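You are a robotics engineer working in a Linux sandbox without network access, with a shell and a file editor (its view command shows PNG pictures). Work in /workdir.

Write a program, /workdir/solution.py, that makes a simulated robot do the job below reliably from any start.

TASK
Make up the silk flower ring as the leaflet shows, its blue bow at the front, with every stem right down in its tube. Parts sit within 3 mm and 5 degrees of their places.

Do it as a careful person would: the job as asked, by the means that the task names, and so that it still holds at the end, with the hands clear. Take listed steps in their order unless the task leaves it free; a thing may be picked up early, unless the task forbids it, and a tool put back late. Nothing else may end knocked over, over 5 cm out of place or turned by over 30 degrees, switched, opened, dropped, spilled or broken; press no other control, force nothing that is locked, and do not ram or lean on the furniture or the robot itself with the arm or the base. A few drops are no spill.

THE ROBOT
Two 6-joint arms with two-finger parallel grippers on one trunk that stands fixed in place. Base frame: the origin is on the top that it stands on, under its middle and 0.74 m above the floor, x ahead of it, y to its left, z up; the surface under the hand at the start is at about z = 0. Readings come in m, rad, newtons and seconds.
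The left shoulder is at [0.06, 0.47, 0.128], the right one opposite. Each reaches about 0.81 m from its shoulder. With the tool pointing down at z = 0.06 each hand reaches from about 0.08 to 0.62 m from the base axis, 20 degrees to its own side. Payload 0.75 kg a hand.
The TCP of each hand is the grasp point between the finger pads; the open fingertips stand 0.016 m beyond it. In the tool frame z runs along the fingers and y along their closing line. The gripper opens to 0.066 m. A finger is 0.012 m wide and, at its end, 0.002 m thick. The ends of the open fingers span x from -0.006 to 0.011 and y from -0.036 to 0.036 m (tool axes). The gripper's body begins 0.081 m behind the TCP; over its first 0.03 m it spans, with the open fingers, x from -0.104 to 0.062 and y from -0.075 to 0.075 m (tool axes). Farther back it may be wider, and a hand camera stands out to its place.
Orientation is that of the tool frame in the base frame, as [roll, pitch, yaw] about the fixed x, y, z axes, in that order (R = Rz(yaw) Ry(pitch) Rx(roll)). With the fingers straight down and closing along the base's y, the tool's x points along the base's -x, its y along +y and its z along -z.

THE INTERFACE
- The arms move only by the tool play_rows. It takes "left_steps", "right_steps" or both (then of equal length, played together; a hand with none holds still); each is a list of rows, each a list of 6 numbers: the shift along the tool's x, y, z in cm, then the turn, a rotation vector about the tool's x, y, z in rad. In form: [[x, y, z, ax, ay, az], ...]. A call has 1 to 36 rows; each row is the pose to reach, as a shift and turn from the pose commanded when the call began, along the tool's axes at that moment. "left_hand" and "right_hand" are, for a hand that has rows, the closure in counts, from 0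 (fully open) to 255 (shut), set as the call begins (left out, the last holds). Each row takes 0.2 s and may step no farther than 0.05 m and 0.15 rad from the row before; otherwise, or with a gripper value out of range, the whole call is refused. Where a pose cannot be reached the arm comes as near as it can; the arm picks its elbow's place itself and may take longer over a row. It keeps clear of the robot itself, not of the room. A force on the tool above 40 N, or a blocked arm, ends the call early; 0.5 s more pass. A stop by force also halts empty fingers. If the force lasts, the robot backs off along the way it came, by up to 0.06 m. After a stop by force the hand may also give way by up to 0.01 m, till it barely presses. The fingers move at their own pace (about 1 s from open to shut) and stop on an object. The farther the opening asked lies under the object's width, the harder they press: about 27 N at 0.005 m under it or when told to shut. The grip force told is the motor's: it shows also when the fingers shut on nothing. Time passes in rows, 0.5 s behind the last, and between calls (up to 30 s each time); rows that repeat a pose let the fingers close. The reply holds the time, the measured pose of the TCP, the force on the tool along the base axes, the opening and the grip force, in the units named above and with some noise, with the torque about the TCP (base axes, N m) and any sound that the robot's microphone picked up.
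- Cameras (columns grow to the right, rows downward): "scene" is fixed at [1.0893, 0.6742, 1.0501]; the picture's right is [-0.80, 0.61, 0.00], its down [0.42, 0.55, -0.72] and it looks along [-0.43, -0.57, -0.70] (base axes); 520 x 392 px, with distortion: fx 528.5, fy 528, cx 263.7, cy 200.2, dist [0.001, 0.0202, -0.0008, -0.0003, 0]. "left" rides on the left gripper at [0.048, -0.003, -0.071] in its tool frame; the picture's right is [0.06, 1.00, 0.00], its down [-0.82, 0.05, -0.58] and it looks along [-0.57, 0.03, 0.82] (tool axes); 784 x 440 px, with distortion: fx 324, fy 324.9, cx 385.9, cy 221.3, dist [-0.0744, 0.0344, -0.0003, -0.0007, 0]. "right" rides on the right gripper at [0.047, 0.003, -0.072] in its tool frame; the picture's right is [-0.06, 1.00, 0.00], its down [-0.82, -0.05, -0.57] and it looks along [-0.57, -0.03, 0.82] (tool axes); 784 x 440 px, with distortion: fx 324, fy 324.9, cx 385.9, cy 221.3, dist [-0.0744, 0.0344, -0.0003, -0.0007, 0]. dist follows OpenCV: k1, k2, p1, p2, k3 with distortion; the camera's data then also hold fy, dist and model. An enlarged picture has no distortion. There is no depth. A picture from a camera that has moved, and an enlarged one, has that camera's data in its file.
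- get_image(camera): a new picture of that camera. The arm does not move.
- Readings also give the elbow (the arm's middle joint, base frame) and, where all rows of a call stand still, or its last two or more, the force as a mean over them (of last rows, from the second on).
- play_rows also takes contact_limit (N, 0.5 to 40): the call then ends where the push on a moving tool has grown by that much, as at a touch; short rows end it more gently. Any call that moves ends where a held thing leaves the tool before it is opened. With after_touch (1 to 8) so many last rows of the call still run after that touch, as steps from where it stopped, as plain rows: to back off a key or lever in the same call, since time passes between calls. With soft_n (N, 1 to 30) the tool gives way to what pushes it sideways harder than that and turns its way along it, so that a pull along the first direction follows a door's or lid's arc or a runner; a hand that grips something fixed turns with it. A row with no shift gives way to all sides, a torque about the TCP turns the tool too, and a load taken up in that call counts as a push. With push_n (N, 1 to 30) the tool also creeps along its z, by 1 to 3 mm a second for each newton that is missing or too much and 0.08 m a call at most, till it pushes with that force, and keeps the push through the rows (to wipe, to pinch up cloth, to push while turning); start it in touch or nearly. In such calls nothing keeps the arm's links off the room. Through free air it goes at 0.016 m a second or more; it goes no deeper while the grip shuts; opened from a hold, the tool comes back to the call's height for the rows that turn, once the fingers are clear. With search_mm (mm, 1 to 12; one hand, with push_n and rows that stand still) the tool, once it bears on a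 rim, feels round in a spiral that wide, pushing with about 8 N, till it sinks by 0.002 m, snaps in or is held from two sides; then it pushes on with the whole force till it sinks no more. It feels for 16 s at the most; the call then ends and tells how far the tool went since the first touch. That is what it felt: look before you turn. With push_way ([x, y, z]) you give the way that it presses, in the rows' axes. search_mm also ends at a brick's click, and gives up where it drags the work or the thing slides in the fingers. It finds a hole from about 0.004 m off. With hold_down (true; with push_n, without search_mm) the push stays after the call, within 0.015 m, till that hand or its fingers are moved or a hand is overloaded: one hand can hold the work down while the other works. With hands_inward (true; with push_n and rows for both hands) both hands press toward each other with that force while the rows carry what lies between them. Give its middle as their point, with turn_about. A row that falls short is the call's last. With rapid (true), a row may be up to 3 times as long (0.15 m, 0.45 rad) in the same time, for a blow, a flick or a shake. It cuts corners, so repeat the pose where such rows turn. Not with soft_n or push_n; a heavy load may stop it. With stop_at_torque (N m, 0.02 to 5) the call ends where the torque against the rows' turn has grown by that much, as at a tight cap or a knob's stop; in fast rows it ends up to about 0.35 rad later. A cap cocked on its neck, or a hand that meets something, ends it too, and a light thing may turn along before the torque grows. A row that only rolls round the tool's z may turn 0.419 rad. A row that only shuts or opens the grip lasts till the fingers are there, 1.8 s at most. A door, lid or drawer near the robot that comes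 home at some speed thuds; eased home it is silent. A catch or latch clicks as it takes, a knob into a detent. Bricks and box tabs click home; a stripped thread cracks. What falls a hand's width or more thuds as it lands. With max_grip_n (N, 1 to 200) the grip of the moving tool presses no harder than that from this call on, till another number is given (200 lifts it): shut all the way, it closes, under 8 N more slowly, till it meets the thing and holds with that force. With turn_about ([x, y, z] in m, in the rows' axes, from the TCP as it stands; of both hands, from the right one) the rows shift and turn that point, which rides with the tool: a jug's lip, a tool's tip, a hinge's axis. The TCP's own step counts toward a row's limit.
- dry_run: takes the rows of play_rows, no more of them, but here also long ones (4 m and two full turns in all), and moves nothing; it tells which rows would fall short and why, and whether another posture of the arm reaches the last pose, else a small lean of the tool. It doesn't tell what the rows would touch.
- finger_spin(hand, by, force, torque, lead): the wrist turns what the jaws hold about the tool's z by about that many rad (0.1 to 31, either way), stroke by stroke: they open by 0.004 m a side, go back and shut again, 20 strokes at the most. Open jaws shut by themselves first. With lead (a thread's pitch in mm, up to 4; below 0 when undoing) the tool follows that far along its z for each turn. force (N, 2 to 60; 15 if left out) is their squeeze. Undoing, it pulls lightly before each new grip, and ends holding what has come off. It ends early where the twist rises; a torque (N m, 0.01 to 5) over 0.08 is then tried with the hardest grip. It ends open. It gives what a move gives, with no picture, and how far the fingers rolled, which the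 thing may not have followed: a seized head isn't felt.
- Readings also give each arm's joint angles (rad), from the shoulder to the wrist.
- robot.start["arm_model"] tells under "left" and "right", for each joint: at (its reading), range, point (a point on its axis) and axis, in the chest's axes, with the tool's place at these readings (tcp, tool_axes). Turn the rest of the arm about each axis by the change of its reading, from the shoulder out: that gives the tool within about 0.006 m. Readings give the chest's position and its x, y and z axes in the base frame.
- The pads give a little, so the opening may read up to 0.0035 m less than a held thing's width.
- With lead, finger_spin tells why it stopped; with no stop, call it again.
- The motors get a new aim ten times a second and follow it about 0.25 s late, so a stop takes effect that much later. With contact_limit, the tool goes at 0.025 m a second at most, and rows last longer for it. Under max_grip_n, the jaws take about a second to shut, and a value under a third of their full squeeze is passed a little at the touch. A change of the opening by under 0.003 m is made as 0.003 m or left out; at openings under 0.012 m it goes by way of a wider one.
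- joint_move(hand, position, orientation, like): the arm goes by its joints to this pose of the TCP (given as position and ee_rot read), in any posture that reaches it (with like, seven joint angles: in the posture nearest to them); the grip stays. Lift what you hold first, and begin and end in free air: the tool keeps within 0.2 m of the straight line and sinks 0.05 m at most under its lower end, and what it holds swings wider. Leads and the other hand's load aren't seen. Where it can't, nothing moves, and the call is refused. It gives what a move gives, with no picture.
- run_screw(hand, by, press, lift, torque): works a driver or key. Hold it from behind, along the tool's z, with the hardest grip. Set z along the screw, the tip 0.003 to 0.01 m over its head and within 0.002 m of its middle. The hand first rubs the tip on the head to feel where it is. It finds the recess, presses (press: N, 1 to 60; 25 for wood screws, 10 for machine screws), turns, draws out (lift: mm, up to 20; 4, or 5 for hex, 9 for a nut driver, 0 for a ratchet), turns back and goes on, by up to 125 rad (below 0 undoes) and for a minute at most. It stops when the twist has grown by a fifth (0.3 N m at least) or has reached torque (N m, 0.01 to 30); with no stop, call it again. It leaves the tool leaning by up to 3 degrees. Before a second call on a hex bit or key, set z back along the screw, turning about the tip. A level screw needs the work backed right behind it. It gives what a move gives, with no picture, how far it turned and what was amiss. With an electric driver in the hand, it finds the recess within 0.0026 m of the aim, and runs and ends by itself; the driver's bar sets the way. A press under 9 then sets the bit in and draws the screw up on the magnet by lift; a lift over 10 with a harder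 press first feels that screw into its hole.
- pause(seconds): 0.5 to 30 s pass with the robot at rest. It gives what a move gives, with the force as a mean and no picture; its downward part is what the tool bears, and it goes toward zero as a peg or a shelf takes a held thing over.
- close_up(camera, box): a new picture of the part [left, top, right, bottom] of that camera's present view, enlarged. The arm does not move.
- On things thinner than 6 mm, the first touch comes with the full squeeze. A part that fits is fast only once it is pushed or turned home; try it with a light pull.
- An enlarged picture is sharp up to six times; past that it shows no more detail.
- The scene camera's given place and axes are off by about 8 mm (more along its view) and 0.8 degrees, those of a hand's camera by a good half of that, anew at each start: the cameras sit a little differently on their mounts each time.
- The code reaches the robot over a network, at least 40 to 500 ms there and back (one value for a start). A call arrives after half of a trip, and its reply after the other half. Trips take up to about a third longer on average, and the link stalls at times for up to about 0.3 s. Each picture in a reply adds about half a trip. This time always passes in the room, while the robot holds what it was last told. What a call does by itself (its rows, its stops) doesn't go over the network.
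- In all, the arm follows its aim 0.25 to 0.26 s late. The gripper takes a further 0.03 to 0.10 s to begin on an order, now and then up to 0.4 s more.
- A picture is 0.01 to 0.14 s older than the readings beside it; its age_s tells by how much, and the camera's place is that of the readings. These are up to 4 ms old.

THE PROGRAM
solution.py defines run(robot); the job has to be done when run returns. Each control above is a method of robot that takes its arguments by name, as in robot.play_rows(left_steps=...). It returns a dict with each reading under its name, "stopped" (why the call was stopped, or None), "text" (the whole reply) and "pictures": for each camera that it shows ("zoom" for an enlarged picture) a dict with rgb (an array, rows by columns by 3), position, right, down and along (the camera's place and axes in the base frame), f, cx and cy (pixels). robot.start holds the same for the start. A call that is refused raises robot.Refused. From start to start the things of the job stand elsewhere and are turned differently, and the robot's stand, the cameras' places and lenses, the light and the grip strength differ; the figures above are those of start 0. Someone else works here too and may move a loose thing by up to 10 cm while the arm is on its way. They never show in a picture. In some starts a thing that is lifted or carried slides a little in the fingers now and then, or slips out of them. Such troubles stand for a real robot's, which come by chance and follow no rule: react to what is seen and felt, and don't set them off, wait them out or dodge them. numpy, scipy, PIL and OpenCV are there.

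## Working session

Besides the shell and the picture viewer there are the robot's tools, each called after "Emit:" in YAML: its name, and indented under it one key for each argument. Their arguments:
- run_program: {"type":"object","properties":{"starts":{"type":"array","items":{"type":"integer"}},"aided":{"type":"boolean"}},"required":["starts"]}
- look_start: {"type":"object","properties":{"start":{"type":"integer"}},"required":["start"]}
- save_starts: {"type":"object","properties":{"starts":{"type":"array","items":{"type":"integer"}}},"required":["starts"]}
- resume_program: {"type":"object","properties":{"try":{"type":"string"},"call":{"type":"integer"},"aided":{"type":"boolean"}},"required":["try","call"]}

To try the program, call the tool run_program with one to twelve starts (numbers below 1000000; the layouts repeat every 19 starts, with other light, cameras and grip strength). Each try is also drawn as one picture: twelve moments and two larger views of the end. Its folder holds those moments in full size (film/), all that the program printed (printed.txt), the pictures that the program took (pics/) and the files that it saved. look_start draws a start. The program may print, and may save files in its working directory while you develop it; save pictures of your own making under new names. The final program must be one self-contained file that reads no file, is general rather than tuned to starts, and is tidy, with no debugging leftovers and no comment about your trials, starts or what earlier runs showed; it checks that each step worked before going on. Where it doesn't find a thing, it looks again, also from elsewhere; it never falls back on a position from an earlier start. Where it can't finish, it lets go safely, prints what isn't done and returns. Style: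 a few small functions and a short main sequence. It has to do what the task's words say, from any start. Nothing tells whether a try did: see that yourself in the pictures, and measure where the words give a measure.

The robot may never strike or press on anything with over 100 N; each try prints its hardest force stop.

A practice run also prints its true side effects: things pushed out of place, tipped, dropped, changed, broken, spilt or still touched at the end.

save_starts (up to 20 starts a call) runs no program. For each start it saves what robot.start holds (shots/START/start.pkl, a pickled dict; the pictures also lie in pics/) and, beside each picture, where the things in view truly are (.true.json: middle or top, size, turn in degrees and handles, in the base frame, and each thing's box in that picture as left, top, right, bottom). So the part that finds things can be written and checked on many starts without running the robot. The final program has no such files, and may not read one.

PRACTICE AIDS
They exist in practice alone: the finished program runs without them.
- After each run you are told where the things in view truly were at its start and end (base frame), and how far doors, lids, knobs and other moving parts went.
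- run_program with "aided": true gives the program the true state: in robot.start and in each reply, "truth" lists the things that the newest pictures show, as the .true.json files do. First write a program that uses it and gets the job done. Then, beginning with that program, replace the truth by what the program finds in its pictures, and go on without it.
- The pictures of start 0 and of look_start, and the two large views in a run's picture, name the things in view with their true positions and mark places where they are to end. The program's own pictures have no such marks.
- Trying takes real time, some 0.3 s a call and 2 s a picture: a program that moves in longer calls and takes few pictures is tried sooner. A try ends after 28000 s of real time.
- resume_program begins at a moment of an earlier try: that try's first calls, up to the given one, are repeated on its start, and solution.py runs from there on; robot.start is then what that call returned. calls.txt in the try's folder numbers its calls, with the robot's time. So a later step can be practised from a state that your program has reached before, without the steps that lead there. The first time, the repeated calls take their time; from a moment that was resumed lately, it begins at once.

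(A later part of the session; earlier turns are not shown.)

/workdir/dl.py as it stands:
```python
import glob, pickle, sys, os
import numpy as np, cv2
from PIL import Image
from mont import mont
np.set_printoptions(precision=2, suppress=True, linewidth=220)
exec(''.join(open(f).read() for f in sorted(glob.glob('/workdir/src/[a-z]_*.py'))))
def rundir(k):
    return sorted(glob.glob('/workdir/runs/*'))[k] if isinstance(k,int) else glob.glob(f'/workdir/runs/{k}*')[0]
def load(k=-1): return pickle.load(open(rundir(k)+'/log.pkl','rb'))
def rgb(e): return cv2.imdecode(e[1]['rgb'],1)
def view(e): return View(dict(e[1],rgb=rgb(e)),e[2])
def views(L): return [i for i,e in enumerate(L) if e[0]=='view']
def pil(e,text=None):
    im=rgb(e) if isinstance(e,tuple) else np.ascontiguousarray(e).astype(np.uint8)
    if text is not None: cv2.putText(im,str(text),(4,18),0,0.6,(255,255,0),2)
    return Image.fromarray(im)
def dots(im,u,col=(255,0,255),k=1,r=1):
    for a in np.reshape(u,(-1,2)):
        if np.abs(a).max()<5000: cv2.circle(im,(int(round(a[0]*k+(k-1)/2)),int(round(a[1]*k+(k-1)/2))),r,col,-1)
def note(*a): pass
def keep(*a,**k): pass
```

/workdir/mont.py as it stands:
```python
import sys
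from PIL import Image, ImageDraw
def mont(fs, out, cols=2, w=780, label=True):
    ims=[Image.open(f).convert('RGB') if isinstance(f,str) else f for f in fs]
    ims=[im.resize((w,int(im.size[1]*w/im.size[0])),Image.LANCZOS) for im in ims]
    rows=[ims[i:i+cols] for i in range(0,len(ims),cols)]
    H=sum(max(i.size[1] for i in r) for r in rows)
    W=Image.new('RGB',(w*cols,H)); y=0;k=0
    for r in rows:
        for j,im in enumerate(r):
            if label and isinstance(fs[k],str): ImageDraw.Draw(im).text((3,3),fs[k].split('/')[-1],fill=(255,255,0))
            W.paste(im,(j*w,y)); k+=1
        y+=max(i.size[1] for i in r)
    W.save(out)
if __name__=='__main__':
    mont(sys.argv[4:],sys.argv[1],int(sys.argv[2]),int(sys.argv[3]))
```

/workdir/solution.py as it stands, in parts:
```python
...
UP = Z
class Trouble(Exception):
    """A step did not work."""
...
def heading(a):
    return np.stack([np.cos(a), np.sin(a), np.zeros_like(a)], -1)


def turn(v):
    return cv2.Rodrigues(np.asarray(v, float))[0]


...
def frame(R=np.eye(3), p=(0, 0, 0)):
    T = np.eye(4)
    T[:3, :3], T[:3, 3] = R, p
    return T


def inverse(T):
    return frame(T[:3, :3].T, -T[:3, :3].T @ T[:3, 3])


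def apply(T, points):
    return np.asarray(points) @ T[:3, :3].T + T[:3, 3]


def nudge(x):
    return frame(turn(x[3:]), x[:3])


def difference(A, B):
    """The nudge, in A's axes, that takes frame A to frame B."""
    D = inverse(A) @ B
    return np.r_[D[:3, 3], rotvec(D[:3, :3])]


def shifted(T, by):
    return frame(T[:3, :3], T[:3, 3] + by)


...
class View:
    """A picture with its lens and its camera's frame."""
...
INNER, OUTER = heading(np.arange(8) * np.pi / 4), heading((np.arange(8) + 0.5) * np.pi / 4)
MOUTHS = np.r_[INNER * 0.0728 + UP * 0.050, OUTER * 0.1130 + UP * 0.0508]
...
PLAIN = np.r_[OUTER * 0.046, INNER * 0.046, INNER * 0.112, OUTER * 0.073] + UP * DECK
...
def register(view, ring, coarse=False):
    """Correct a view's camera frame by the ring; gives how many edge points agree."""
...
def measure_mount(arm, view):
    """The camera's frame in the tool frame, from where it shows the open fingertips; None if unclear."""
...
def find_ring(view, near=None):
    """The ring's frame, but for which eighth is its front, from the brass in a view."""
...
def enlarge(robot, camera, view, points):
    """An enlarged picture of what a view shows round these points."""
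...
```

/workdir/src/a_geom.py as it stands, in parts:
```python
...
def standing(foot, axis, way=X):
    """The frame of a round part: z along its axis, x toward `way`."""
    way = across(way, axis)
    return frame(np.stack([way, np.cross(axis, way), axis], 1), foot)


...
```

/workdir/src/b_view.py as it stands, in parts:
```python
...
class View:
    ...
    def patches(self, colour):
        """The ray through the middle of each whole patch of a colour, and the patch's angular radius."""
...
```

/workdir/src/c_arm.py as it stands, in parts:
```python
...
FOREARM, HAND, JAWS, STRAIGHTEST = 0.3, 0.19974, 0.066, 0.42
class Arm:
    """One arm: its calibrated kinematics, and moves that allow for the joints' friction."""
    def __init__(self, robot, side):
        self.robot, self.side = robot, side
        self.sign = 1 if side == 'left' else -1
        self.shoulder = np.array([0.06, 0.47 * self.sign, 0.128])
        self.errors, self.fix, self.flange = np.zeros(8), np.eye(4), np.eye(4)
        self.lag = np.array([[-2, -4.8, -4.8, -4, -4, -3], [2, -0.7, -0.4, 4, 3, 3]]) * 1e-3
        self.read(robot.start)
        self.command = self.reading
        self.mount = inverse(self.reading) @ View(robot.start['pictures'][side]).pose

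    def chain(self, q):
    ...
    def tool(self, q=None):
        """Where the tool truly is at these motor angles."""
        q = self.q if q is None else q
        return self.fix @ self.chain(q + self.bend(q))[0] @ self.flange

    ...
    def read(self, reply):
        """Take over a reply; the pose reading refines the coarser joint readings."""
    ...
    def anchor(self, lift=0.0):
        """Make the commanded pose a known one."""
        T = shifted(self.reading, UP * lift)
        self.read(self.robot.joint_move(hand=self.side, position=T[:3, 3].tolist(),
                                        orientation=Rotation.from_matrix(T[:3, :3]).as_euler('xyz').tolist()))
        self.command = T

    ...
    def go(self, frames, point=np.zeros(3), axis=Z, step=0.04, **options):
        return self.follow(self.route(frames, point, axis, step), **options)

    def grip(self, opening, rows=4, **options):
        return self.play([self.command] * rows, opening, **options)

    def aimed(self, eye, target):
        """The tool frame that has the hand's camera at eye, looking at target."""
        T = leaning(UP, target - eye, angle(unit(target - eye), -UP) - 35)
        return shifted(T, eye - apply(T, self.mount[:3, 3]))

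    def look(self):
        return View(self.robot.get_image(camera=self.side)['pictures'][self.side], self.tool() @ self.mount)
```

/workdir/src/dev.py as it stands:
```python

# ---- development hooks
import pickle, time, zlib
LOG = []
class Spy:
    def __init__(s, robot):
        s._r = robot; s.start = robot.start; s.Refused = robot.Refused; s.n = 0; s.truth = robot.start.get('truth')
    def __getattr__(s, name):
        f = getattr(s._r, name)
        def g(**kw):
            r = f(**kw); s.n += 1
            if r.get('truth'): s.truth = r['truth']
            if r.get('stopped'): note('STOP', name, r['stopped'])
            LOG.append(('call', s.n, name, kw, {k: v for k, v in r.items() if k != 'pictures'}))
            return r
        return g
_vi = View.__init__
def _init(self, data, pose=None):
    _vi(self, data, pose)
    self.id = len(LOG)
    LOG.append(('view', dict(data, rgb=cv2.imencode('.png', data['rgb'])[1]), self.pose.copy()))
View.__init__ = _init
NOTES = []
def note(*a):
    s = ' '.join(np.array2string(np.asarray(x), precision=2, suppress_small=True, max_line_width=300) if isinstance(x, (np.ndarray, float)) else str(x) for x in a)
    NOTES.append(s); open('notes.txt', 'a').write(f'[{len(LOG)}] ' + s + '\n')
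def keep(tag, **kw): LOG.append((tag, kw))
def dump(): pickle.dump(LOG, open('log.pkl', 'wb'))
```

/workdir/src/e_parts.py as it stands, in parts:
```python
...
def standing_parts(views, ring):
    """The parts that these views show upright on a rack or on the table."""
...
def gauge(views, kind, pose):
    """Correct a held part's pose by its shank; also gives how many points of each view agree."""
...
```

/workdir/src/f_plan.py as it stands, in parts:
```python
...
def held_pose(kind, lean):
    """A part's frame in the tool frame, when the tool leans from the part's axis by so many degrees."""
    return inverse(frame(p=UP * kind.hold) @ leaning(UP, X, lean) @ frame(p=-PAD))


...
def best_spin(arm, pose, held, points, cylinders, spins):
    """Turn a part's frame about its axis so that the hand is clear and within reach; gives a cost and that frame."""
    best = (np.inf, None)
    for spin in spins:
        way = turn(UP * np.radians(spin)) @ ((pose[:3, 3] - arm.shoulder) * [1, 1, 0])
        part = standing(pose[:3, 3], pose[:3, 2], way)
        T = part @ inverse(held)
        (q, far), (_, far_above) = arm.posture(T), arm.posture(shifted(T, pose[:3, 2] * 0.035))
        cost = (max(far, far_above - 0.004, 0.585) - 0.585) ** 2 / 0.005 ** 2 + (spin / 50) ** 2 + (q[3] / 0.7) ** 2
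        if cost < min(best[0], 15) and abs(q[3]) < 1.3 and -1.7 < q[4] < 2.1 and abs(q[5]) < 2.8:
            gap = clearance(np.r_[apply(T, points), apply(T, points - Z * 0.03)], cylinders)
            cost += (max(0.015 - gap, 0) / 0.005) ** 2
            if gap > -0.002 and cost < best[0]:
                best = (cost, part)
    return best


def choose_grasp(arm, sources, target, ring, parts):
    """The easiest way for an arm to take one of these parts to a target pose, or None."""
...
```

```bash
cd /workdir; python - <<'E'
s=open('src/f_plan.py').read()
s=s.replace("(max(far, far_above - 0.004, 0.585) - 0.585) ** 2 / 0.005 ** 2 + (spin / 50) ** 2 + (q[3] / 0.7) ** 2",
 "(max(far - 0.585, far_above - 0.589, (0.24 - far) / 8, 0) / 0.005) ** 2 + (spin / 50) ** 2 + (q[3] / 0.7) ** 2")
open('src/f_plan.py','w').write(s)
s=open('src/c_arm.py').read()
s=s.replace('''        self.mount = inverse(self.reading) @ View(robot.start['pictures'][side]).pose
''','''        self.lens = View(robot.start['pictures'][side])
        self.mount = inverse(self.reading) @ self.lens.pose
''')
old=s[s.index('    def look'):]
new='''    def look(self, points=None):
        """A picture from the hand's camera, enlarged round these points if any are given."""
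        self.lens.pose = self.tool() @ self.mount
        if points is not None:
            return enlarge(self.robot, self.side, self.lens, points)
        return View(self.robot.get_image(camera=self.side)['pictures'][self.side], self.lens.pose)
'''
s=s.replace(old,new)
open('src/c_arm.py','w').write(s)
E
cat > src/g_cell.py <<'E'


# ---------------------------------------------------------------- the work place

# Eyes and targets from the ring's middle, for the left hand; the right hand's are mirrored.
RING_VIEWS = (((-0.13, 0.17, 0.28), (0, 0, 0)), ((-0.02, 0.19, 0.22), (0, 0, 0.03)),
              ((-0.15, 0.11, 0.22), (0, 0, 0.03)), ((-0.14, 0.19, 0.2), (0, 0, 0.11)),
              ((-0.14, 0.27, 0.28), (0, 0, 0.07)))
RACK_VIEWS = (((0, 0.44, 0.33), (0, 0.16, 0)), ((-0.13, 0.42, 0.33), (0.03, 0.16, 0)),
              ((-0.17, 0.29, 0.35), (0.08, 0.29, 0)))
CLEAR = 0.135


def raised(T, height, point=np.zeros(3)):
    return shifted(T, UP * max(height - apply(T, point)[2], 0))


class Cell:
    """What is known of the ring and the parts, and the looking that keeps it up to date."""

    def __init__(self, robot):
        self.robot, self.arms = robot, [Arm(robot, 'left'), Arm(robot, 'right')]
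        self.ring, self.parts, self.scene = None, [], None

    def other(self, arm):
        return self.arms[arm is self.arms[0]]

    def target(self, index):
        place = PLACES[index]
        return self.ring @ standing(place.mouth - place.axis * place.depth, place.axis)

    def station(self, arm, eye, target):
        arm.go([raised(arm.tool(), 0.19), arm.aimed(np.array(eye), np.array(target))], opening=JAWS)

    def park(self, arm):
        self.station(arm, (0.27, arm.sign * 0.40, 0.33), (0.47, arm.sign * 0.33, 0.05))

    def tour(self, arm, views):
        for eye, target in views:
            self.station(arm, *(self.ring[:3, 3] + np.array([eye, target]) * [1, arm.sign, 1]))
            yield arm.look()

    def set_up(self):
        for arm in self.arms:
            arm.anchor(0.02)
            self.park(arm)
        self.scene = View(self.robot.get_image(camera='scene')['pictures']['scene'])
        ring = find_ring(self.scene)
        close = enlarge(self.robot, 'scene', self.scene, apply(ring, np.r_[INNER * 0.135, MOUTHS * 1.1]))
        self.ring = find_ring(close, ring)
        register(close, self.ring, True)
        self.scene.pose, views = close.pose, []
        for arm in self.arms:
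            rack = self.ring[:3, 3] + list(product((-0.14, 0.14), (0.16 * arm.sign, 0.42 * arm.sign), (0, 0.1)))
            views.append(enlarge(self.robot, 'scene', self.scene, rack))
        for arm in self.arms:
            views += self.calibrate(arm)
        self.parts = standing_parts(views, self.ring)

    def calibrate(self, arm):
        given, mounts, sightings, views = arm.mount, [], [], []
        for view in self.tour(arm, RING_VIEWS + RACK_VIEWS):
            mount = measure_mount(arm, view) if len(mounts) < 4 else None
            if mount is not None:
                mounts.append(difference(given, frame(given[:3, :3], mount[:3, 3])))
            mount = given @ nudge(np.median(mounts or [np.zeros(6)], 0))
            view.pose = arm.tool() @ (arm.mount if sightings else mount)
            if len(views) < 7 and register(view, self.ring, True) > 120:
                sightings.append((arm.q, view))
                calibrate(arm, mount, self.ring, sightings)
            views.append(view)
        return views

    def watch(self, arm, points):
        """Station the idle hand so that it sees the last of these points and is out of the way of all."""
        y = arm.sign * (max(p[1] * arm.sign for p in points) + 0.34)
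        self.station(arm, (self.ring[0, 3] - 0.14, y, 0.28), points[-1] + UP * 0.06)

    def side_view(self, arm, part):
        """The ring and a part, as the hand beside the working one sees them."""
        ends = apply(part.pose, np.array(list(product((-0.03, 0.03), (-0.03, 0.03), (-0.01, part.kind.length)))))
        view = self.other(arm).look(np.r_[apply(self.ring, MOUTHS * [1.1, 1.1, 1]), apply(self.ring, PLAIN), ends])
        before = view.pose  # dev
        n = register(view, self.ring)
        note('   side', n, difference(self.ring, before @ inverse(view.pose) @ self.ring) * 1000)  # dev
        return view
E
cat > src/h_job.py <<'E'


# ---------------------------------------------------------------- the job

def take(cell, grasp):
    """Grip a part and lift it clear; gives its frame in the tool frame."""
    arm, part, kind = grasp.arm, grasp.part, grasp.part.kind
    held = held_pose(kind, grasp.lean)
    T = grasp.take @ inverse(held)
    before = T @ frame(p=-Z * 0.065)
    arm.go([raised(arm.tool(), 0.18), raised(before, 0.18), before], opening=min(2 * kind.radius + 0.02, JAWS))
    view = arm.look()
    keep('approach', id=view.id, kind=kind.name, pose=part.pose)  # dev
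    to = part.mark - view.eye
    for *ray, size in view.patches(kind.colour):
        off = np.array(ray) * (ray @ to) - to
        if np.linalg.norm(off) < 0.008 and abs(size * np.linalg.norm(to) / kind.mark_radius - 1) < 0.25:
            note('   approach', off * 1000, size * np.linalg.norm(to) / kind.mark_radius)  # dev
            part.pose, T = shifted(part.pose, off * 0.7), shifted(T, off * 0.7)
    arm.go([T], step=0.015)
    note('   at', difference(arm.tool(), T) * 1000)  # dev
    if np.abs(difference(arm.tool(), T)[:3]).max() > 0.0015:
        arm.go([T])
    arm.grip(0.0, 7, max_grip_n=10)
    note('   width', arm.width * 1000, difference(arm.tool(), T) * 1000)  # dev
    if abs(arm.width - 2 * kind.radius + 0.003) > 0.008:
        raise Trouble(f'the {kind.name} is not between the fingers')
    held = shifted(held, difference(arm.tool(), T)[:3] * [1, 0, 1])
    out = shifted(arm.tool(), part.pose[:3, 2] * 0.035)
    arm.go([out], held[:3, 3], held[:3, 2], step=0.012)
    return held


def bring(arm, held, poses, step=0.04, **options):
    return arm.go([pose @ inverse(held) for pose in poses], held[:3, 3], held[:3, 2], step, **options)


def measure(cell, arm, part, held, tag=''):
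    part.pose = arm.tool() @ held
    views = [arm.look(), cell.side_view(arm, part)]
    keep('gauge', ids=[v.id for v in views], poses=[v.pose for v in views], kind=part.kind.name, pose=part.pose, tag=tag, tool=arm.tool())  # dev
    pose, agree = gauge(views, part.kind, part.pose)
    note('   gauge', tag, agree, difference(part.pose, pose) * 1000, arm.width * 1000, arm.force)  # dev
    return inverse(arm.tool()) @ pose


def put(cell, grasp, held, index):
    arm, part, place = grasp.arm, grasp.part, PLACES[index]
    at = lambda height: grasp.put @ frame(p=Z * height)
    error = lambda pose: difference(pose, arm.tool() @ held)
    hover = at(place.depth + 0.012)
    bring(arm, held, [raised(arm.tool() @ held, CLEAR), raised(hover, CLEAR)])
    held = measure(cell, arm, part, held, 'high')
    bring(arm, held, [hover], 0.02)
    note('   hover', error(hover) * 1000)  # dev
    measure(cell, arm, part, held, 'low')  # dev
    bring(arm, held, [at(place.depth - min(0.01, place.depth / 2))], 0.005)
    note('   mid', error(at(0)) * 1000)  # dev
    measure(cell, arm, part, held, 'mid')  # dev
    bring(arm, held, [at(-0.003)], 0.005)
    note('   full', error(at(0)) * 1000, arm.force)  # dev
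    measure(cell, arm, part, held, 'full')  # dev
    arm.grip(arm.width + 0.012)
    note('   open', error(at(0)) * 1000, arm.force)  # dev
    arm.go([arm.tool() @ frame(p=-Z * 0.05)], step=0.015)
    part.pose = grasp.put
    v = cell.side_view(arm, part); keep('done', id=v.id, pose=v.pose, kind=part.kind.name, part=part.pose)  # dev


def fill(cell, index, arms=None):
    place, target = PLACES[index], cell.target(index)
    sources = [p for p in cell.parts if p.kind is place.kind and p.place is None]
    arms = [a for a in cell.arms if (target - cell.ring)[1, 3] * a.sign > -0.025]
    grasps = [choose_grasp(a, sources, target, cell.ring, cell.parts) for a in arms]
    grasp = min(filter(None, grasps), key=lambda g: g.cost)
    note('JOB', index, place.kind.name, grasp.arm.side, grasp.lean, grasp.cost, grasp.part.pose[:3, 3] * 1000)  # dev
    cell.watch(cell.other(grasp.arm), [grasp.part.mark, target[:3, 3]])
    put(cell, grasp, take(cell, grasp), index)
    grasp.part.place = index
    truth_note(cell, index)  # dev
E
cat >> src/dev.py <<'E'
def truth_note(cell, index):
    T = cell.robot.truth
    if not T: return
    b = [t for t in T if 'base' in t['name']]
    if not b: return
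    b = b[0]; yaw = np.radians(b['yaw'] - 90); R = frame(turn(UP * yaw), np.r_[b['centre'][:2], 0] - heading(yaw) * 0.0025)
    P = PLACES[index]; want = P.mouth - P.axis * (P.depth - P.kind.length / 2)
    t = min(T, key=lambda t: np.linalg.norm(apply(inverse(R), t['centre']) - want) + ('base' in t['name']))
    note('   TRUTH', t['name'], (apply(inverse(R), t['centre']) - want) * 1000, t['tilt'], t['foot_top_z'], b['centre'], b['yaw'])
E
cat > exp/e7.py <<'E'
def run(robot):
    robot = Spy(robot)
    try:
        cell = Cell(robot); cell.set_up()
        note('parts', len(cell.parts))
        for i in [16, 0, 7, 6, 1, 2, 8, 9, 15, 14, 17]:
            fill(cell, i)
        for a in cell.arms: cell.park(a)
    finally:
        dump()
E
cat src/[a-z]_*.py src/dev.py exp/e7.py > solution.py; python -c "import solution"
```

```text
(no output)
```

Emit:
run_program:
  starts: [0,8]
  aided: true

```text
start 0: the program crashed; ended at 102 s after 49 calls; force stops 0; side effects: fr cup is still touched; picture: runs/010_start0/film.png
truly, at the start (base frame, m): flower ring base middle [0.487, -0.066, 0.027], turned 92.0 degrees; silk daisy pick middle [0.482, -0.346, 0.05], turned 86.0 degrees; silk rose pick middle [0.565, 0.156, 0.054], turned 90.0 degrees; silk anemone pick middle [0.471, 0.31, 0.052], turned 90.0 degrees; silk rose pick middle [0.473, -0.423, 0.054], turned 86.0 degrees; silk daisy pick middle [0.397, -0.262, 0.05], turned 86.0 degrees; silk rose pick middle [0.472, 0.236, 0.054], turned 90.0 degrees; silk anemone pick middle [0.57, -0.348, 0.052], turned 86.0 degrees; silk rose pick middle [0.392, -0.341, 0.054], turned 86.0 degrees; eucalyptus sprig middle [0.471, 0.154, 0.054], turned 90.0 degrees; berry sprig middle [0.568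, -0.428, 0.055], turned 86.0 degrees; eucalyptus sprig middle [0.384, -0.417, 0.054], turned 86.0 degrees; berry sprig middle [0.565, 0.312, 0.055], turned 90.0 degrees; eucalyptus sprig middle [0.381, 0.311, 0.054], turned 90.0 degrees; berry sprig middle [0.487, -0.269, 0.055], turned 86.0 degrees; eucalyptus sprig middle [0.561, 0.232, 0.054], turned 90.0 degrees
truly, at the end (base frame, m): flower ring base middle [0.487, -0.066, 0.027], turned 92.0 degrees; silk daisy pick middle [0.482, -0.346, 0.05], turned 86.0 degrees; silk rose pick middle [0.565, 0.156, 0.054], turned 90.0 degrees; silk anemone pick middle [0.471, 0.31, 0.052], turned 90.0 degrees; silk rose pick middle [0.474, -0.423, 0.054], turned 86.0 degrees; silk daisy pick middle [0.397, -0.262, 0.05], turned 86.0 degrees; silk rose pick middle [0.472, 0.236, 0.054], turned 90.0 degrees; silk anemone pick middle [0.57, -0.348, 0.052], turned 86.0 degrees; silk rose pick middle [0.392, -0.341, 0.054], turned 86.0 degrees; eucalyptus sprig middle [0.471, 0.154, 0.054], turned 90.0 degrees; berry sprig middle [0.568, -0.428, 0.055], turned 86.0 degrees; eucalyptus sprig middle [0.384, -0.417, 0.054], turned 86.0 degrees; berry sprig middle [0.565, 0.312, 0.055], turned 90.0 degrees; eucalyptus sprig middle [0.381, 0.311, 0.054], turned 90.0 degrees; berry sprig middle [0.487, -0.269, 0.055], turned 86.0 degrees; eucalyptus sprig middle [0.561, 0.232, 0.054], turned 90.0 degrees
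Traceback (most recent call last):
  File "solution.py", line 929, in run
    fill(cell, i)
    ~~~~^^^^^^^^^
  File "solution.py", line 883, in fill
    put(cell, grasp, take(cell, grasp), index)
    ~~~^^^^^^^^^^^^^^^^^^^^^^^^^^^^^^^^^^^^^^^
  File "solution.py", line 858, in put
    held = measure(cell, arm, part, held, 'high')
  File "solution.py", line 846, in measure
    keep('gauge', ids=[v.id for v in views], poses=[v.pose for v in views], kind=part.kind.name, pose=part.pose, tag=tag, tool=arm.tool())  # dev
    ~~~~^^^^^^^^^^^^^^^^^^^^^^^^^^^^^^^^^^^^^^^^^^^^^^^^^^^^^^^^^^^^^^^^^^^^^^^^^^^^^^^^^^^^^^^^^^^^^^^^^^^^^^^^^^^^^^^^^^^^^^^^^^^^^^^^^^
TypeError: keep() got multiple values for argument 'tag'

start 8: the program crashed; ended at 78 s after 49 calls; force stops 0; side effects: fr cup is still touched; picture: runs/010_start8/film.png
truly, at the start (base frame, m): flower ring base middle [0.457, -0.033, 0.027], turned 86.0 degrees; silk daisy pick middle [0.476, -0.356, 0.05], turned 92.0 degrees; silk rose pick middle [0.546, 0.168, 0.054], turned 86.0 degrees; silk anemone pick middle [0.463, 0.328, 0.052], turned 86.0 degrees; silk rose pick middle [0.476, -0.433, 0.054], turned 92.0 degrees; silk daisy pick middle [0.383, -0.282, 0.05], turned 92.0 degrees; silk rose pick middle [0.459, 0.254, 0.054], turned 86.0 degrees; silk anemone pick middle [0.564, -0.349, 0.052], turned 92.0 degrees; silk rose pick middle [0.386, -0.36, 0.054], turned 92.0 degrees; eucalyptus sprig middle [0.452, 0.172, 0.054], turned 86.0 degrees; berry sprig middle [0.57, -0.428, 0.055], turned 92.0 degrees; eucalyptus sprig middle [0.386, -0.437, 0.054], turned 92.0 degrees; berry sprig middle [0.556, 0.324, 0.055], turned 86.0 degrees; eucalyptus sprig middle [0.373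, 0.334, 0.054], turned 86.0 degrees; berry sprig middle [0.473, -0.279, 0.055], turned 92.0 degrees; eucalyptus sprig middle [0.547, 0.245, 0.054], turned 86.0 degrees
truly, at the end (base frame, m): flower ring base middle [0.457, -0.033, 0.027], turned 86.0 degrees; silk daisy pick middle [0.476, -0.356, 0.05], turned 92.0 degrees; silk rose pick middle [0.546, 0.168, 0.054], turned 86.0 degrees; silk anemone pick middle [0.463, 0.328, 0.052], turned 86.0 degrees; silk rose pick middle [0.476, -0.433, 0.054], turned 92.0 degrees; silk daisy pick middle [0.383, -0.282, 0.05], turned 92.0 degrees; silk rose pick middle [0.459, 0.254, 0.054], turned 86.0 degrees; silk anemone pick middle [0.564, -0.349, 0.052], turned 92.0 degrees; silk rose pick middle [0.386, -0.36, 0.054], turned 92.0 degrees; eucalyptus sprig middle [0.452, 0.172, 0.054], turned 86.0 degrees; berry sprig middle [0.57, -0.428, 0.055], turned 92.0 degrees; eucalyptus sprig middle [0.386, -0.437, 0.054], turned 92.0 degrees; berry sprig middle [0.556, 0.324, 0.055], turned 86.0 degrees; eucalyptus sprig middle [0.373, 0.334, 0.054], turned 86.0 degrees; berry sprig middle [0.473, -0.279, 0.055], turned 92.0 degrees; eucalyptus sprig middle [0.547, 0.245, 0.054], turned 86.0 degrees
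Traceback (most recent call last):
  File "solution.py", line 929, in run
    fill(cell, i)
    ~~~~^^^^^^^^^
  File "solution.py", line 883, in fill
    put(cell, grasp, take(cell, grasp), index)
    ~~~^^^^^^^^^^^^^^^^^^^^^^^^^^^^^^^^^^^^^^^
  File "solution.py", line 858, in put
    held = measure(cell, arm, part, held, 'high')
  File "solution.py", line 846, in measure
    keep('gauge', ids=[v.id for v in views], poses=[v.pose for v in views], kind=part.kind.name, pose=part.pose, tag=tag, tool=arm.tool())  # dev
    ~~~~^^^^^^^^^^^^^^^^^^^^^^^^^^^^^^^^^^^^^^^^^^^^^^^^^^^^^^^^^^^^^^^^^^^^^^^^^^^^^^^^^^^^^^^^^^^^^^^^^^^^^^^^^^^^^^^^^^^^^^^^^^^^^^^^^^
TypeError: keep() got multiple values for argument 'tag'
```

```bash
cd /workdir; sed -i 's/def keep(tag, \*\*kw): LOG.append((tag, kw))/def keep(_t, **kw): LOG.append((_t, kw))/' src/dev.py; cat src/[a-z]_*.py src/dev.py exp/e7.py > solution.py; tail -n 9 runs/010_start0/notes.txt
```

```text
[35] fit [-12.58  14.18  -7.78  92.72 -49.23 -37.21  -0.17  -2.03 -21.09 -10.94  -0.27   4.01  -2.03  -0.    -1.29  -1.21   0.21  -0.42   0.05  -0.11]
[59] fit [  9.28 -27.7    6.26  15.14  -5.12 -49.13   0.52  -0.32   5.62  -7.62  -3.54  -0.54  14.84   0.    -0.43  -0.26   0.36   2.81   7.35  -0.15]
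[62] parts 18
[62] JOB 16 candle cup right 10 5.76 [ 577.9  -272.62    9.59]
[67]    approach [ 1.91 -0.92  1.01] 1.02
[68]    at [-0.78 -0.03 -1.11  0.12 -1.09 -1.47]
[69]    width 53. [-1.07  0.27 -2.44 -2.14 -2.16 -1.2 ]
[75]    side 276 [-0.34  1.04 -1.38  6.3   4.61 -0.04]
```

Emit:
run_program:
  starts: [0,8]
  aided: true

```text
start 0: the program crashed; ended at 334 s after 174 calls; force stops 0; side effects: none; picture: runs/011_start0/film.png
truly, at the start (base frame, m): flower ring base middle [0.487, -0.066, 0.027], turned 92.0 degrees; silk daisy pick middle [0.482, -0.346, 0.05], turned 86.0 degrees; silk rose pick middle [0.565, 0.156, 0.054], turned 90.0 degrees; silk anemone pick middle [0.471, 0.31, 0.052], turned 90.0 degrees; silk rose pick middle [0.473, -0.423, 0.054], turned 86.0 degrees; silk daisy pick middle [0.397, -0.262, 0.05], turned 86.0 degrees; silk rose pick middle [0.472, 0.236, 0.054], turned 90.0 degrees; silk anemone pick middle [0.57, -0.348, 0.052], turned 86.0 degrees; silk rose pick middle [0.392, -0.341, 0.054], turned 86.0 degrees; eucalyptus sprig middle [0.471, 0.154, 0.054], turned 90.0 degrees; berry sprig middle [0.568, -0.428, 0.055], turned 86.0 degrees; eucalyptus sprig middle [0.384, -0.417, 0.054], turned 86.0 degrees; berry sprig middle [0.565, 0.312, 0.055], turned 90.0 degrees; eucalyptus sprig middle [0.381, 0.311, 0.054], turned 90.0 degrees; berry sprig middle [0.487, -0.269, 0.055], turned 86.0 degrees; eucalyptus sprig middle [0.561, 0.232, 0.054], turned 90.0 degrees
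truly, at the end (base frame, m): flower ring base middle [0.487, -0.066, 0.027], turned 92.0 degrees; silk daisy pick middle [0.482, -0.346, 0.05], turned 86.0 degrees; silk rose pick middle [0.565, 0.156, 0.054], turned 90.0 degrees; silk anemone pick middle [0.481, 0.007, 0.063], turned 64.0 degrees; silk rose pick middle [0.539, -0.116, 0.065], turned 116.0 degrees; silk daisy pick middle [0.557, -0.063, 0.061], turned 80.0 degrees; silk rose pick middle [0.534, -0.013, 0.065], turned 104.0 degrees; silk anemone pick middle [0.487, -0.139, 0.063], turned 125.0 degrees; silk rose pick middle [0.392, -0.341, 0.054], turned 86.0 degrees; eucalyptus sprig middle [0.471, 0.154, 0.054], turned 90.0 degrees; berry sprig middle [0.568, -0.428, 0.055], turned 86.0 degrees; eucalyptus sprig middle [0.384, -0.417, 0.054], turned 86.0 degrees; berry sprig middle [0.565, 0.312, 0.055], turned 90.0 degrees; eucalyptus sprig middle [0.381, 0.311, 0.054], turned 90.0 degrees; berry sprig middle [0.487, -0.269, 0.055], turned 86.0 degrees; eucalyptus sprig middle [0.561, 0.232, 0.054], turned 90.0 degrees
Traceback (most recent call last):
  File "solution.py", line 929, in run
    fill(cell, i)
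    ~~~~^^^^^^^^^
  File "solution.py", line 883, in fill
    put(cell, grasp, take(cell, grasp), index)
                     ~~~~^^^^^^^^^^^^^
  File "solution.py", line 832, in take
    raise Trouble(f'the {kind.name} is not between the fingers')
<run_path>.Trouble: the berry sprig is not between the fingers

start 8: the program crashed; ended at 256 s after 174 calls; force stops 0; side effects: none; picture: runs/011_start8/film.png
truly, at the start (base frame, m): flower ring base middle [0.457, -0.033, 0.027], turned 86.0 degrees; silk daisy pick middle [0.476, -0.356, 0.05], turned 92.0 degrees; silk rose pick middle [0.546, 0.168, 0.054], turned 86.0 degrees; silk anemone pick middle [0.463, 0.328, 0.052], turned 86.0 degrees; silk rose pick middle [0.476, -0.433, 0.054], turned 92.0 degrees; silk daisy pick middle [0.383, -0.282, 0.05], turned 92.0 degrees; silk rose pick middle [0.459, 0.254, 0.054], turned 86.0 degrees; silk anemone pick middle [0.564, -0.349, 0.052], turned 92.0 degrees; silk rose pick middle [0.386, -0.36, 0.054], turned 92.0 degrees; eucalyptus sprig middle [0.452, 0.172, 0.054], turned 86.0 degrees; berry sprig middle [0.57, -0.428, 0.055], turned 92.0 degrees; eucalyptus sprig middle [0.386, -0.437, 0.054], turned 92.0 degrees; berry sprig middle [0.556, 0.324, 0.055], turned 86.0 degrees; eucalyptus sprig middle [0.373, 0.334, 0.054], turned 86.0 degrees; berry sprig middle [0.473, -0.279, 0.055], turned 92.0 degrees; eucalyptus sprig middle [0.547, 0.245, 0.054], turned 86.0 degrees
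truly, at the end (base frame, m): flower ring base middle [0.457, -0.034, 0.027], turned 86.0 degrees; silk daisy pick middle [0.527, -0.038, 0.061], turned 136.0 degrees; silk rose pick middle [0.511, 0.014, 0.065], turned 43.0 degrees; silk anemone pick middle [0.46, 0.039, 0.063], turned 75.0 degrees; silk rose pick middle [0.503, -0.09, 0.065], turned 123.0 degrees; silk daisy pick middle [0.383, -0.282, 0.05], turned 92.0 degrees; silk rose pick middle [0.459, 0.254, 0.054], turned 86.0 degrees; silk anemone pick middle [0.45, -0.107, 0.063], turned 122.0 degrees; silk rose pick middle [0.386, -0.36, 0.054], turned 92.0 degrees; eucalyptus sprig middle [0.452, 0.172, 0.054], turned 86.0 degrees; berry sprig middle [0.57, -0.428, 0.055], turned 92.0 degrees; eucalyptus sprig middle [0.386, -0.437, 0.054], turned 92.0 degrees; berry sprig middle [0.556, 0.324, 0.055], turned 86.0 degrees; eucalyptus sprig middle [0.373, 0.334, 0.054], turned 86.0 degrees; berry sprig middle [0.473, -0.279, 0.055], turned 92.0 degrees; eucalyptus sprig middle [0.547, 0.245, 0.054], turned 86.0 degrees
Traceback (most recent call last):
  File "solution.py", line 929, in run
    fill(cell, i)
    ~~~~^^^^^^^^^
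  File "solution.py", line 883, in fill
    put(cell, grasp, take(cell, grasp), index)
                     ~~~~^^^^^^^^^^^^^
  File "solution.py", line 832, in take
    raise Trouble(f'the {kind.name} is not between the fingers')
<run_path>.Trouble: the berry sprig is not between the fingers
```

```bash
cd /workdir; grep -v side runs/011_start0/notes.txt | cut -c1-150; tail -n 5 runs/011_start8/notes.txt; grep -h side runs/011_start8/notes.txt | awk 'NR%4==0'
```

```text
[35] fit [-15.02  -2.03 -12.39  92.85 -46.55 -40.09   0.57   0.43 -19.32 -11.72  -1.55   5.44   2.88  -0.    -0.52  -0.53   0.4   -3.74   0.06  -0.12]
[59] fit [  8.87 -16.47  -7.25  12.42  -2.27 -50.03   0.01   1.33   3.6   -8.05  -1.09   1.65  18.85   0.    -0.54  -0.     0.86   7.62   2.8   -0.15]
[62] parts 18
[62] JOB 16 candle cup right 10 5.72 [ 577.81 -272.76    9.52]
[67]    approach [ 0.79 -1.64  0.86] 1.02
[68]    at [-0.85 -0.56 -0.25 -1.55 -4.62  0.74]
[69]    width 53. [-0.9  -0.11 -1.92 -2.89 -5.03  0.94]
[76]    gauge high [19, 20] [ -0.3   -0.32   0.01 -10.95  21.12   0.  ] 53. [-10.   -9.1  -5.2]
[77]    hover [-3.2  -0.32 -3.62  0.38 11.68 -2.71]
[82]    gauge low [17, 14] [-0.87 -0.3   0.01 -9.22 26.73  0.  ] 53. [-5.1 -5.5 -0.9]
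[83]    mid [ 0.02 -0.76  3.87 -2.15 -2.65  0.58]
[88]    gauge mid [18, 16] [ -0.18  -0.35   0.01 -11.9  -16.91  -0.  ] 53. [-0.9 -1.2  0.7]
[89]    full [ 2.03 -0.55  1.12 -1.11 -9.85  3.8 ] [-6.8 -6.1  3.4]
[94]    gauge full [19, 15] [-0.57  0.04  0.    1.69  5.09 -0.  ] 53. [-6.8 -6.1  3.4]
[95]    open [ 1.37 -0.49 -2.15 -0.94 -3.51 -4.22] [-3.8 -4.9  1.1]
[99]    TRUTH berry sprig [  -4.58 -202.88   20.5 ] 3 [0.008, 0.102] [0.487, -0.066, 0.027] 92.
[99] JOB 0 daisy right 25 0.95 [ 399.85 -267.07    7.91]
[104]    approach [0.65 0.04 0.46] 1.03
[105]    at [ 0.22 -0.78  0.91  1.87  3.91  3.81]
[106]    width 42.5 [-0.58 -1.34 -0.31  0.88 -1.75  0.84]
[113]    gauge high [18, 25] [  2.68   2.9    0.22  40.99 -64.81   0.  ] 42.2 [5.7 4.1 1. ]
[114]    hover [  0.33  -0.85  -2.75  -2.06 -14.45  30.4 ]
[119]    gauge low [19, 22] [ 0.07  0.06  0.    4.59  5.6  -0.  ] 42.2 [-8.3 -6.8 -2.5]
[120]    mid [-0.69 -0.39 17.34 -1.6   4.34  6.53]
[125]    gauge mid [15, 18] [ 0.79  0.16  0.    4.23 -8.39  0.  ] 42.2 [-2.8 -2.   1.3]
[126]    full [ 0.89  0.69  1.15  1.31 -5.6  -0.82] [14.6 12.2  0.3]
[131]    gauge full [13, 14] [-0.76 -0.54  0.   -1.56  6.9   0.  ] 42.2 [14.6 12.2  0.3]
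[132]    open [ 0.75  0.27  2.26  1.14 -6.54 -1.35] [ 5.4  4.5 -1.7]
[136]    TRUTH silk daisy pick [-0.24  0.56 -0.  ] 3 [0.019, 0.103] [0.487, -0.066, 0.027] 92.
[136] JOB 7 rose right 15 0. [ 475.87 -425.34    8.37]
[141]    approach [-0.07 -1.04 -0.09] 1.07
[142]    at [ 0.18  0.33  0.89 -0.16  6.22 -3.13]
[143]    width 37.1 [-0.53  0.31 -0.71 -2.97  2.25  1.22]
[150]    gauge high [19, 25] [  6.44   1.39   0.29  19.38 -83.96   0.  ] 37.1 [2.8 2.3 3.9]
[151]    hover [ 0.29 -0.8  -9.91 -2.18 11.64 -2.35]
[156]    gauge low [19, 25] [ 0.55 -0.14  0.   -2.44 -4.95 -0.  ] 37.1 [-3.4 -2.5 -3.8]
[157]    mid [-0.38  0.55 21.59  3.97 -2.52 -0.39]
[162]    gauge mid [20, 23] [ 0.12  0.05  0.    3.7   0.01 -0.  ] 37.1 [-0.4  0.2 -3.6]
[163]    full [ 0.7  -0.03  0.07  0.12 -4.48 -0.46] [10.   6.4  0.3]
[168]    gauge full [15, 10] [  0.52  14.32   0.96 156.67   2.53  -0.  ] 37.1 [10.   6.4  0.3]
[169]    open [ 0.62  0.6   0.71  2.15 -5.33 -0.43] [8.7 6.8 0.3]
[173]    TRUTH silk rose pick [ 1.25 -0.31  0.  ] 2 [0.019, 0.111] [0.487, -0.066, 0.027] 92.
[173] JOB 6 anemone right 15 0.11 [ 573.9  -348.24    9.67]
[178]    approach [-0.97 -0.13 -0.58] 1.04
[179]    at [-1.08 -1.72  0.55 -0.94 -4.84  2.74]
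[181]    width 41.1 [-0.33  0.48  0.57  3.52  2.01  2.57]
[188]    gauge high [17, 11] [  2.94  -3.25   0.17 -50.87 -44.55  -0.  ] 41.1 [-6.5 -6.6 -4. ]
[189]    hover [-0.68  0.03 -0.93 -0.26  0.08  2.24]
[194]    gauge low [19, 25] [-2.83  0.76  0.01 12.38 12.66 -0.  ] 41.1 [1.2 1.7 2.8]
[195]    mid [ 0.76 -0.84 20.84 -2.73  2.06  1.47]
[200]    gauge mid [18, 23] [-1.29  0.78  0.01 10.89 -9.25  0.  ] 41.1 [0.6 0.2 3.4]
[201]    full [  3.22  -0.54   0.44   0.02 -10.79  -2.24] [ 3.5  2.1 10.4]
[206]    gauge full [7, 16] [  -6.67  -14.56    1.36 -175.18   71.41    0.  ] 41.1 [ 3.5  2.1 10.4]
[207]    open [ 1.97 -0.33 -2.88  0.15 -3.78 -1.96] [ 1.  -0.1  1.4]
[211]    TRUTH silk anemone pick [ 0.95 -0.19  0.5 ] 1 [0.019, 0.106] [0.487, -0.066, 0.027] 92.
[211] JOB 1 rose left 35 4.08 [466.21 235.28  10.19]
[216]    approach [-0.58  0.61 -1.03] 1.01
[217]    at [ 0.99 -1.16 -0.17  2.42 -1.3  -2.39]
[218]    width 37.4 [ 2.96 -1.64 -0.8   5.8   6.44 -1.83]
[225]    gauge high [23, 25] [  4.32  -1.98   0.11 -26.48 -46.21  -0.  ] 37.4 [0.2 0.1 3. ]
[226]    hover [-3.66 -0.9  -8.73 -2.74  7.27 -7.  ]
[231]    gauge low [25, 25] [ 0.81  0.15  0.    2.6  -5.96  0.  ] 37.4 [-8.1  7.7 -1.2]
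[232]    mid [-1.53  0.49 21.75  0.74  0.51  3.62]
[237]    gauge mid [25, 23] [  2.3    0.42   0.01   7.8  -11.7    0.  ] 37.4 [ 6.1 -5.8 -0.4]
[238]    full [-0.94 -1.08 -0.92 -4.42 -2.33 -1.16] [ 13.9 -11.3   3.7]
[243]    gauge full [15, 12] [ 0.64  0.82  0.01 12.53 -1.38  0.  ] 37.4 [ 13.9 -11.3   3.7]
[244]    open [-1.9  -1.13  0.47 -5.98 -0.27  1.45] [-2.2  2.6 -2.5]
[248]    TRUTH silk rose pick [ 0.81 -1.18  0.  ] 1 [0.02, 0.111] [0.487, -0.066, 0.027] 92.
[248] JOB 2 anemone left 25 0.45 [464.53 307.34   9.83]
[253]    approach [ 0.71 -0.13  0.67] 1.
[254]    at [-1.57 -0.29 -0.19 -4.51 -8.65  0.06]
[256]    width 40.8 [-1.21  0.41 -0.98 -1.91 -0.49 -2.75]
[263]    gauge high [23, 20] [  5.19   3.46   0.24  48.3  -63.05   0.  ] 40.8 [ 3.  -1.4  2.8]
[264]    hover [ 0.03 -1.31 -2.14  1.1   3.31  1.11]
[269]    gauge low [23, 24] [  0.15   0.22   0.01   5.29 -10.67   0.  ] 40.8 [ 1.5 -0.9  3.7]
[270]    mid [-1.01 -0.45 17.8   0.27  4.98  1.25]
[275]    gauge mid [17, 19] [  1.21   0.06   0.03   1.81 -26.     0.  ] 40.8 [ 11.3 -10.5   1.5]
[276]    full [-0.1  -0.93  0.09 -2.29 -0.38 -1.65] [11.3 -9.6  1.6]
[281]    gauge full [10, 16] [  1.36   0.33   0.02  17.21 -18.59   0.  ] 40.8 [11.3 -9.6  1.6]
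[282]    open [ 0.6  -0.88  0.08 -4.   -4.7  -1.88] [ 10.1 -10.3   1.8]
[286]    TRUTH silk anemone pick [-0.95  0.36  0.5 ] 3 [0.019, 0.106] [0.487, -0.066, 0.027] 92.
[286] JOB 8 berry sprig left 60 16.94 [560.29 312.84  12.72]
[292]    at [ 44.69   2.68  31.19  10.75 -30.35  -7.31]
[294]    width 0. [ 45.69   2.25  31.03  14.98 -29.11  -5.22]
[286]    TRUTH silk anemone pick [0.4  0.23 0.5 ] 2 [0.019, 0.106] [0.457, -0.034, 0.027] 86.
[286] JOB 8 berry sprig left 55 7.45 [553.15 320.54  11.93]
[291]    approach [-0.59  1.35 -2.27] 1.02
[292]    at [ 10.12  -5.19  53.2   29.26 -29.71   3.79]
[294]    width 0. [ 10.89  -4.78  53.13  28.29 -28.43   1.61]
[93]    side 210 [-0.04  0.19  1.69  1.    2.34  2.63]
[125]    side 239 [-2.17 -0.43 -0.65  2.83  3.44 -7.11]
[157]    side 250 [-2.33  2.32 -2.1   3.18  5.31  1.94]
[188]    side 268 [ 0.28  2.48 -0.7   4.47 -0.87  4.89]
[211]    side 242 [ 0.57  2.98 -0.37  3.65 -0.91  5.69]
[243]    side 230 [ 2.03  1.75  1.71  0.76 -1.27  1.36]
[274]    side 240 [-0.84 -2.8  -0.87 -1.92  3.79 -2.94]
```

```bash
cd /workdir; python -c "
from dl import *
for r in ('011_start0','011_start8'):
  L=load(r)
  for e in L[-9:]:
    if e[0]=='call' and e[2]=='play_rows':
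        print(e[1],[ (k,len(v)) if 'steps' in k else (k,v) for k,v in e[3].items()], e[4]['t'], np.array(e[4]['left_position']), np.array(e[4]['left_joint angles']), e[4]['left_ft_force']); print('    ',[l[:300] for l in e[4]['text'].split('\n') if not l.startswith(('left_','right_','t:','chest'))])
"; ls runs/011_start0/film | tail -3
```

```text
169 [('right_steps', 5), ('right_hand', 0)] 319.7 [0.47 0.03 0.15] [ 0.76  0.7   0.    0.82  0.17  1.3  -0.1 ] [9.6, -9.2, -0.1]
     ["right joints allow a turn about the tool's z of: [3.665, -2.269]"]
170 [('left_steps', 13), ('left_hand', 42)] 322.9 [0.52 0.34 0.18] [ 0.25 -0.04  0.    2.12  0.93  0.1  -0.91] [7.5, -1.8, -1.3]
     ["left hand out of reach, approached as far as the arm can: row 9 (row 9: the arm can't take that pose from this posture; short by 0.006 m and 0.017 rad)", "left joints allow a turn about the tool's z of: [2.094, -4.189]"]
172 [('left_steps', 9)] 326.9 [0.57 0.32 0.15] [ 0.26  0.16  0.    1.97  1.88  0.07 -1.85] [-6.0, 1.1, 1.5]
     ["left joints allow a turn about the tool's z of: [1.222, -5.236]"]
173 [('left_steps', 4)] 328.3 [0.57 0.32 0.15] [ 0.26  0.16  0.    1.97  1.87  0.07 -1.84] [-1.6, 1.5, -0.2]
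     ["left hand out of reach, approached as far as the arm can: row 1 (row 1: the arm can't take that pose from this posture; short by 0.018 m and 0.035 rad)", "left joints allow a turn about the tool's z of: [1.571, -5.061]"]
174 [('left_steps', 7), ('max_grip_n', 10), ('left_hand', 255)] 334.1 [0.57 0.32 0.15] [ 0.26  0.16  0.    1.97  1.89  0.06 -1.85] [-1.0, 1.1, 1.0]
     ["left joints allow a turn about the tool's z of: [1.396, -5.061]"]
169 [('right_steps', 5), ('right_hand', 0)] 243.5 [0.45 0.04 0.15] [ 0.81  0.69  0.    0.81  0.03  1.41 -0.08] [2.7, -3.8, -1.6]
     ["right joints allow a turn about the tool's z of: [3.491, -2.443]"]
170 [('left_steps', 13), ('left_hand', 42)] 246.6 [0.5  0.35 0.14] [ 0.27 -0.03  0.    2.22  0.21  0.01 -0.29] [0.0, 0.8, 3.2]
     ["left hand out of reach, approached as far as the arm can: row 12 (row 12: the arm can't take that pose from this posture; short by 0.008 m and 0.017 rad)", "left joints allow a turn about the tool's z of: [5.934, -6.109]"]
172 [('left_steps', 7)] 249.5 [0.52 0.34 0.14] [ 0.28  0.04  0.    2.16  0.23 -0.01 -0.31] [-5.9, 2.1, 1.7]
     ["left hand out of reach, approached as far as the arm can: row 2 (row 2: the arm can't take that pose from this posture; short by 0.006 m and 0.0 rad)", "left joints allow a turn about the tool's z of: [3.491, -4.538]"]
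173 [('left_steps', 4)] 250.4 [0.52 0.34 0.14] [ 0.28  0.04  0.    2.16  0.24 -0.01 -0.32] [-0.2, 0.3, -1.7]
     ["left hand out of reach, approached as far as the arm can: row 1 (row 1: the arm can't take that pose from this posture; short by 0.023 m and 0.017 rad)", "left joints allow a turn about the tool's z of: [4.014, -5.411]"]
174 [('left_steps', 7), ('max_grip_n', 10), ('left_hand', 255)] 255.8 [0.52 0.34 0.14] [ 0.28  0.04  0.    2.15  0.26 -0.01 -0.34] [0.6, 0.3, 0.1]
     ["left joints allow a turn about the tool's z of: [5.934, -6.109]"]
09_241s.png
10_299s.png
11_334s.png
```

View /workdir/runs/011_start0/film.png

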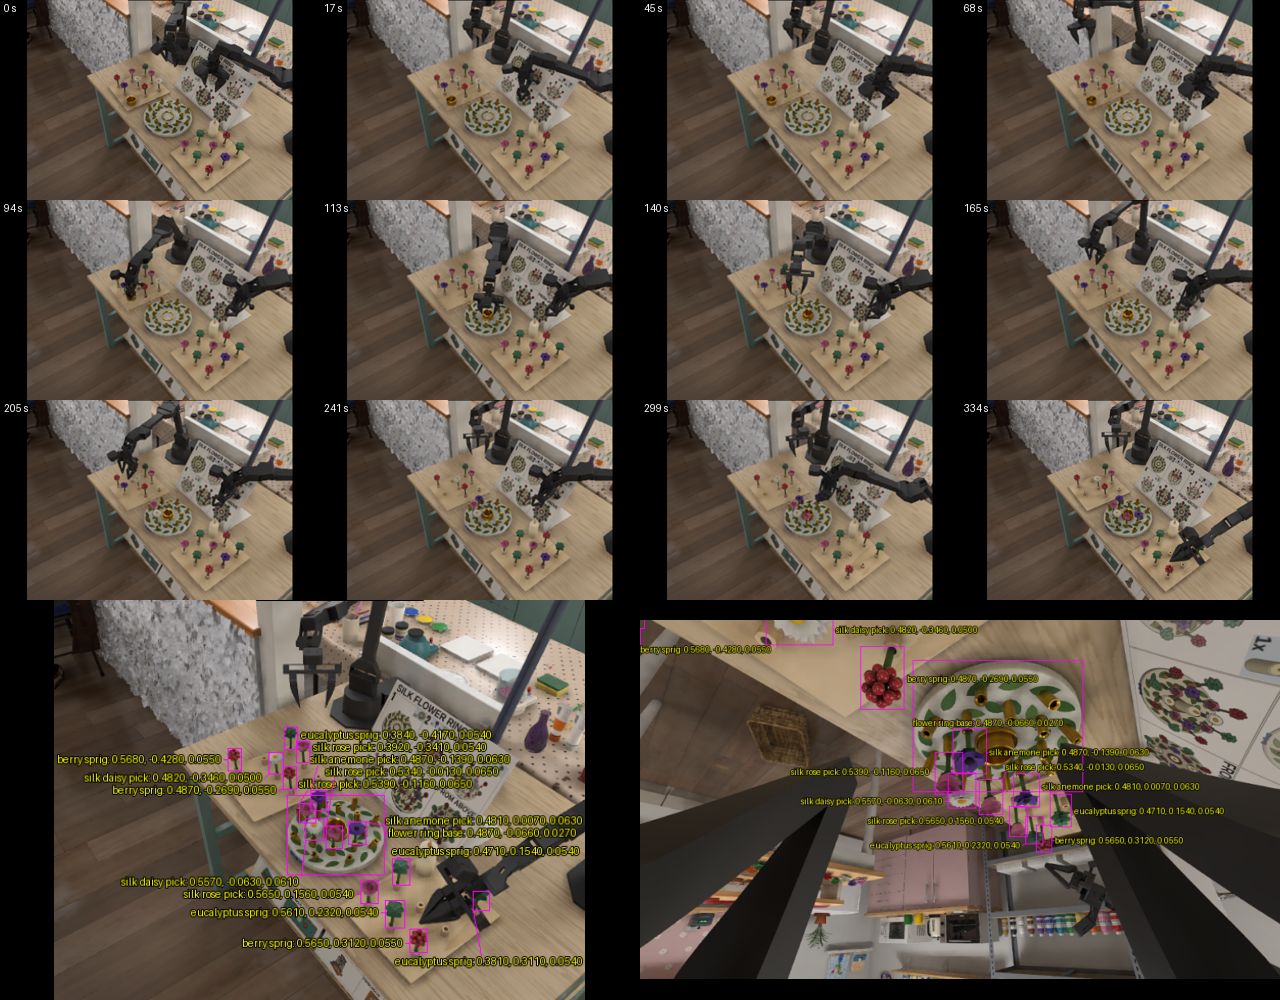

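```bash
cd /workdir; python -c "
from dl import *
L=load('011_start0'); C=[e for e in L if e[0]=='call']
for a,b in zip(C,C[1:]):
    if a[2]=='play_rows' and b[2] in('get_image','close_up') and 30<a[1]<110:
        s='left' if 'left_steps' in a[3] else 'right'
        if s+'_position' not in b[4]: print(b[2],list(b[4])); break
        print(a[1],s,round(b[4]['t']-a[4]['t'],1),(np.array(b[4][s+'_position'])-a[4][s+'_position'])*1000,(np.array(b[4][s+'_joint angles'])-a[4][s+'_joint angles'])*1000)
"
```

```text
get_image ['stopped', 'text', 'taken', 'truth']
```

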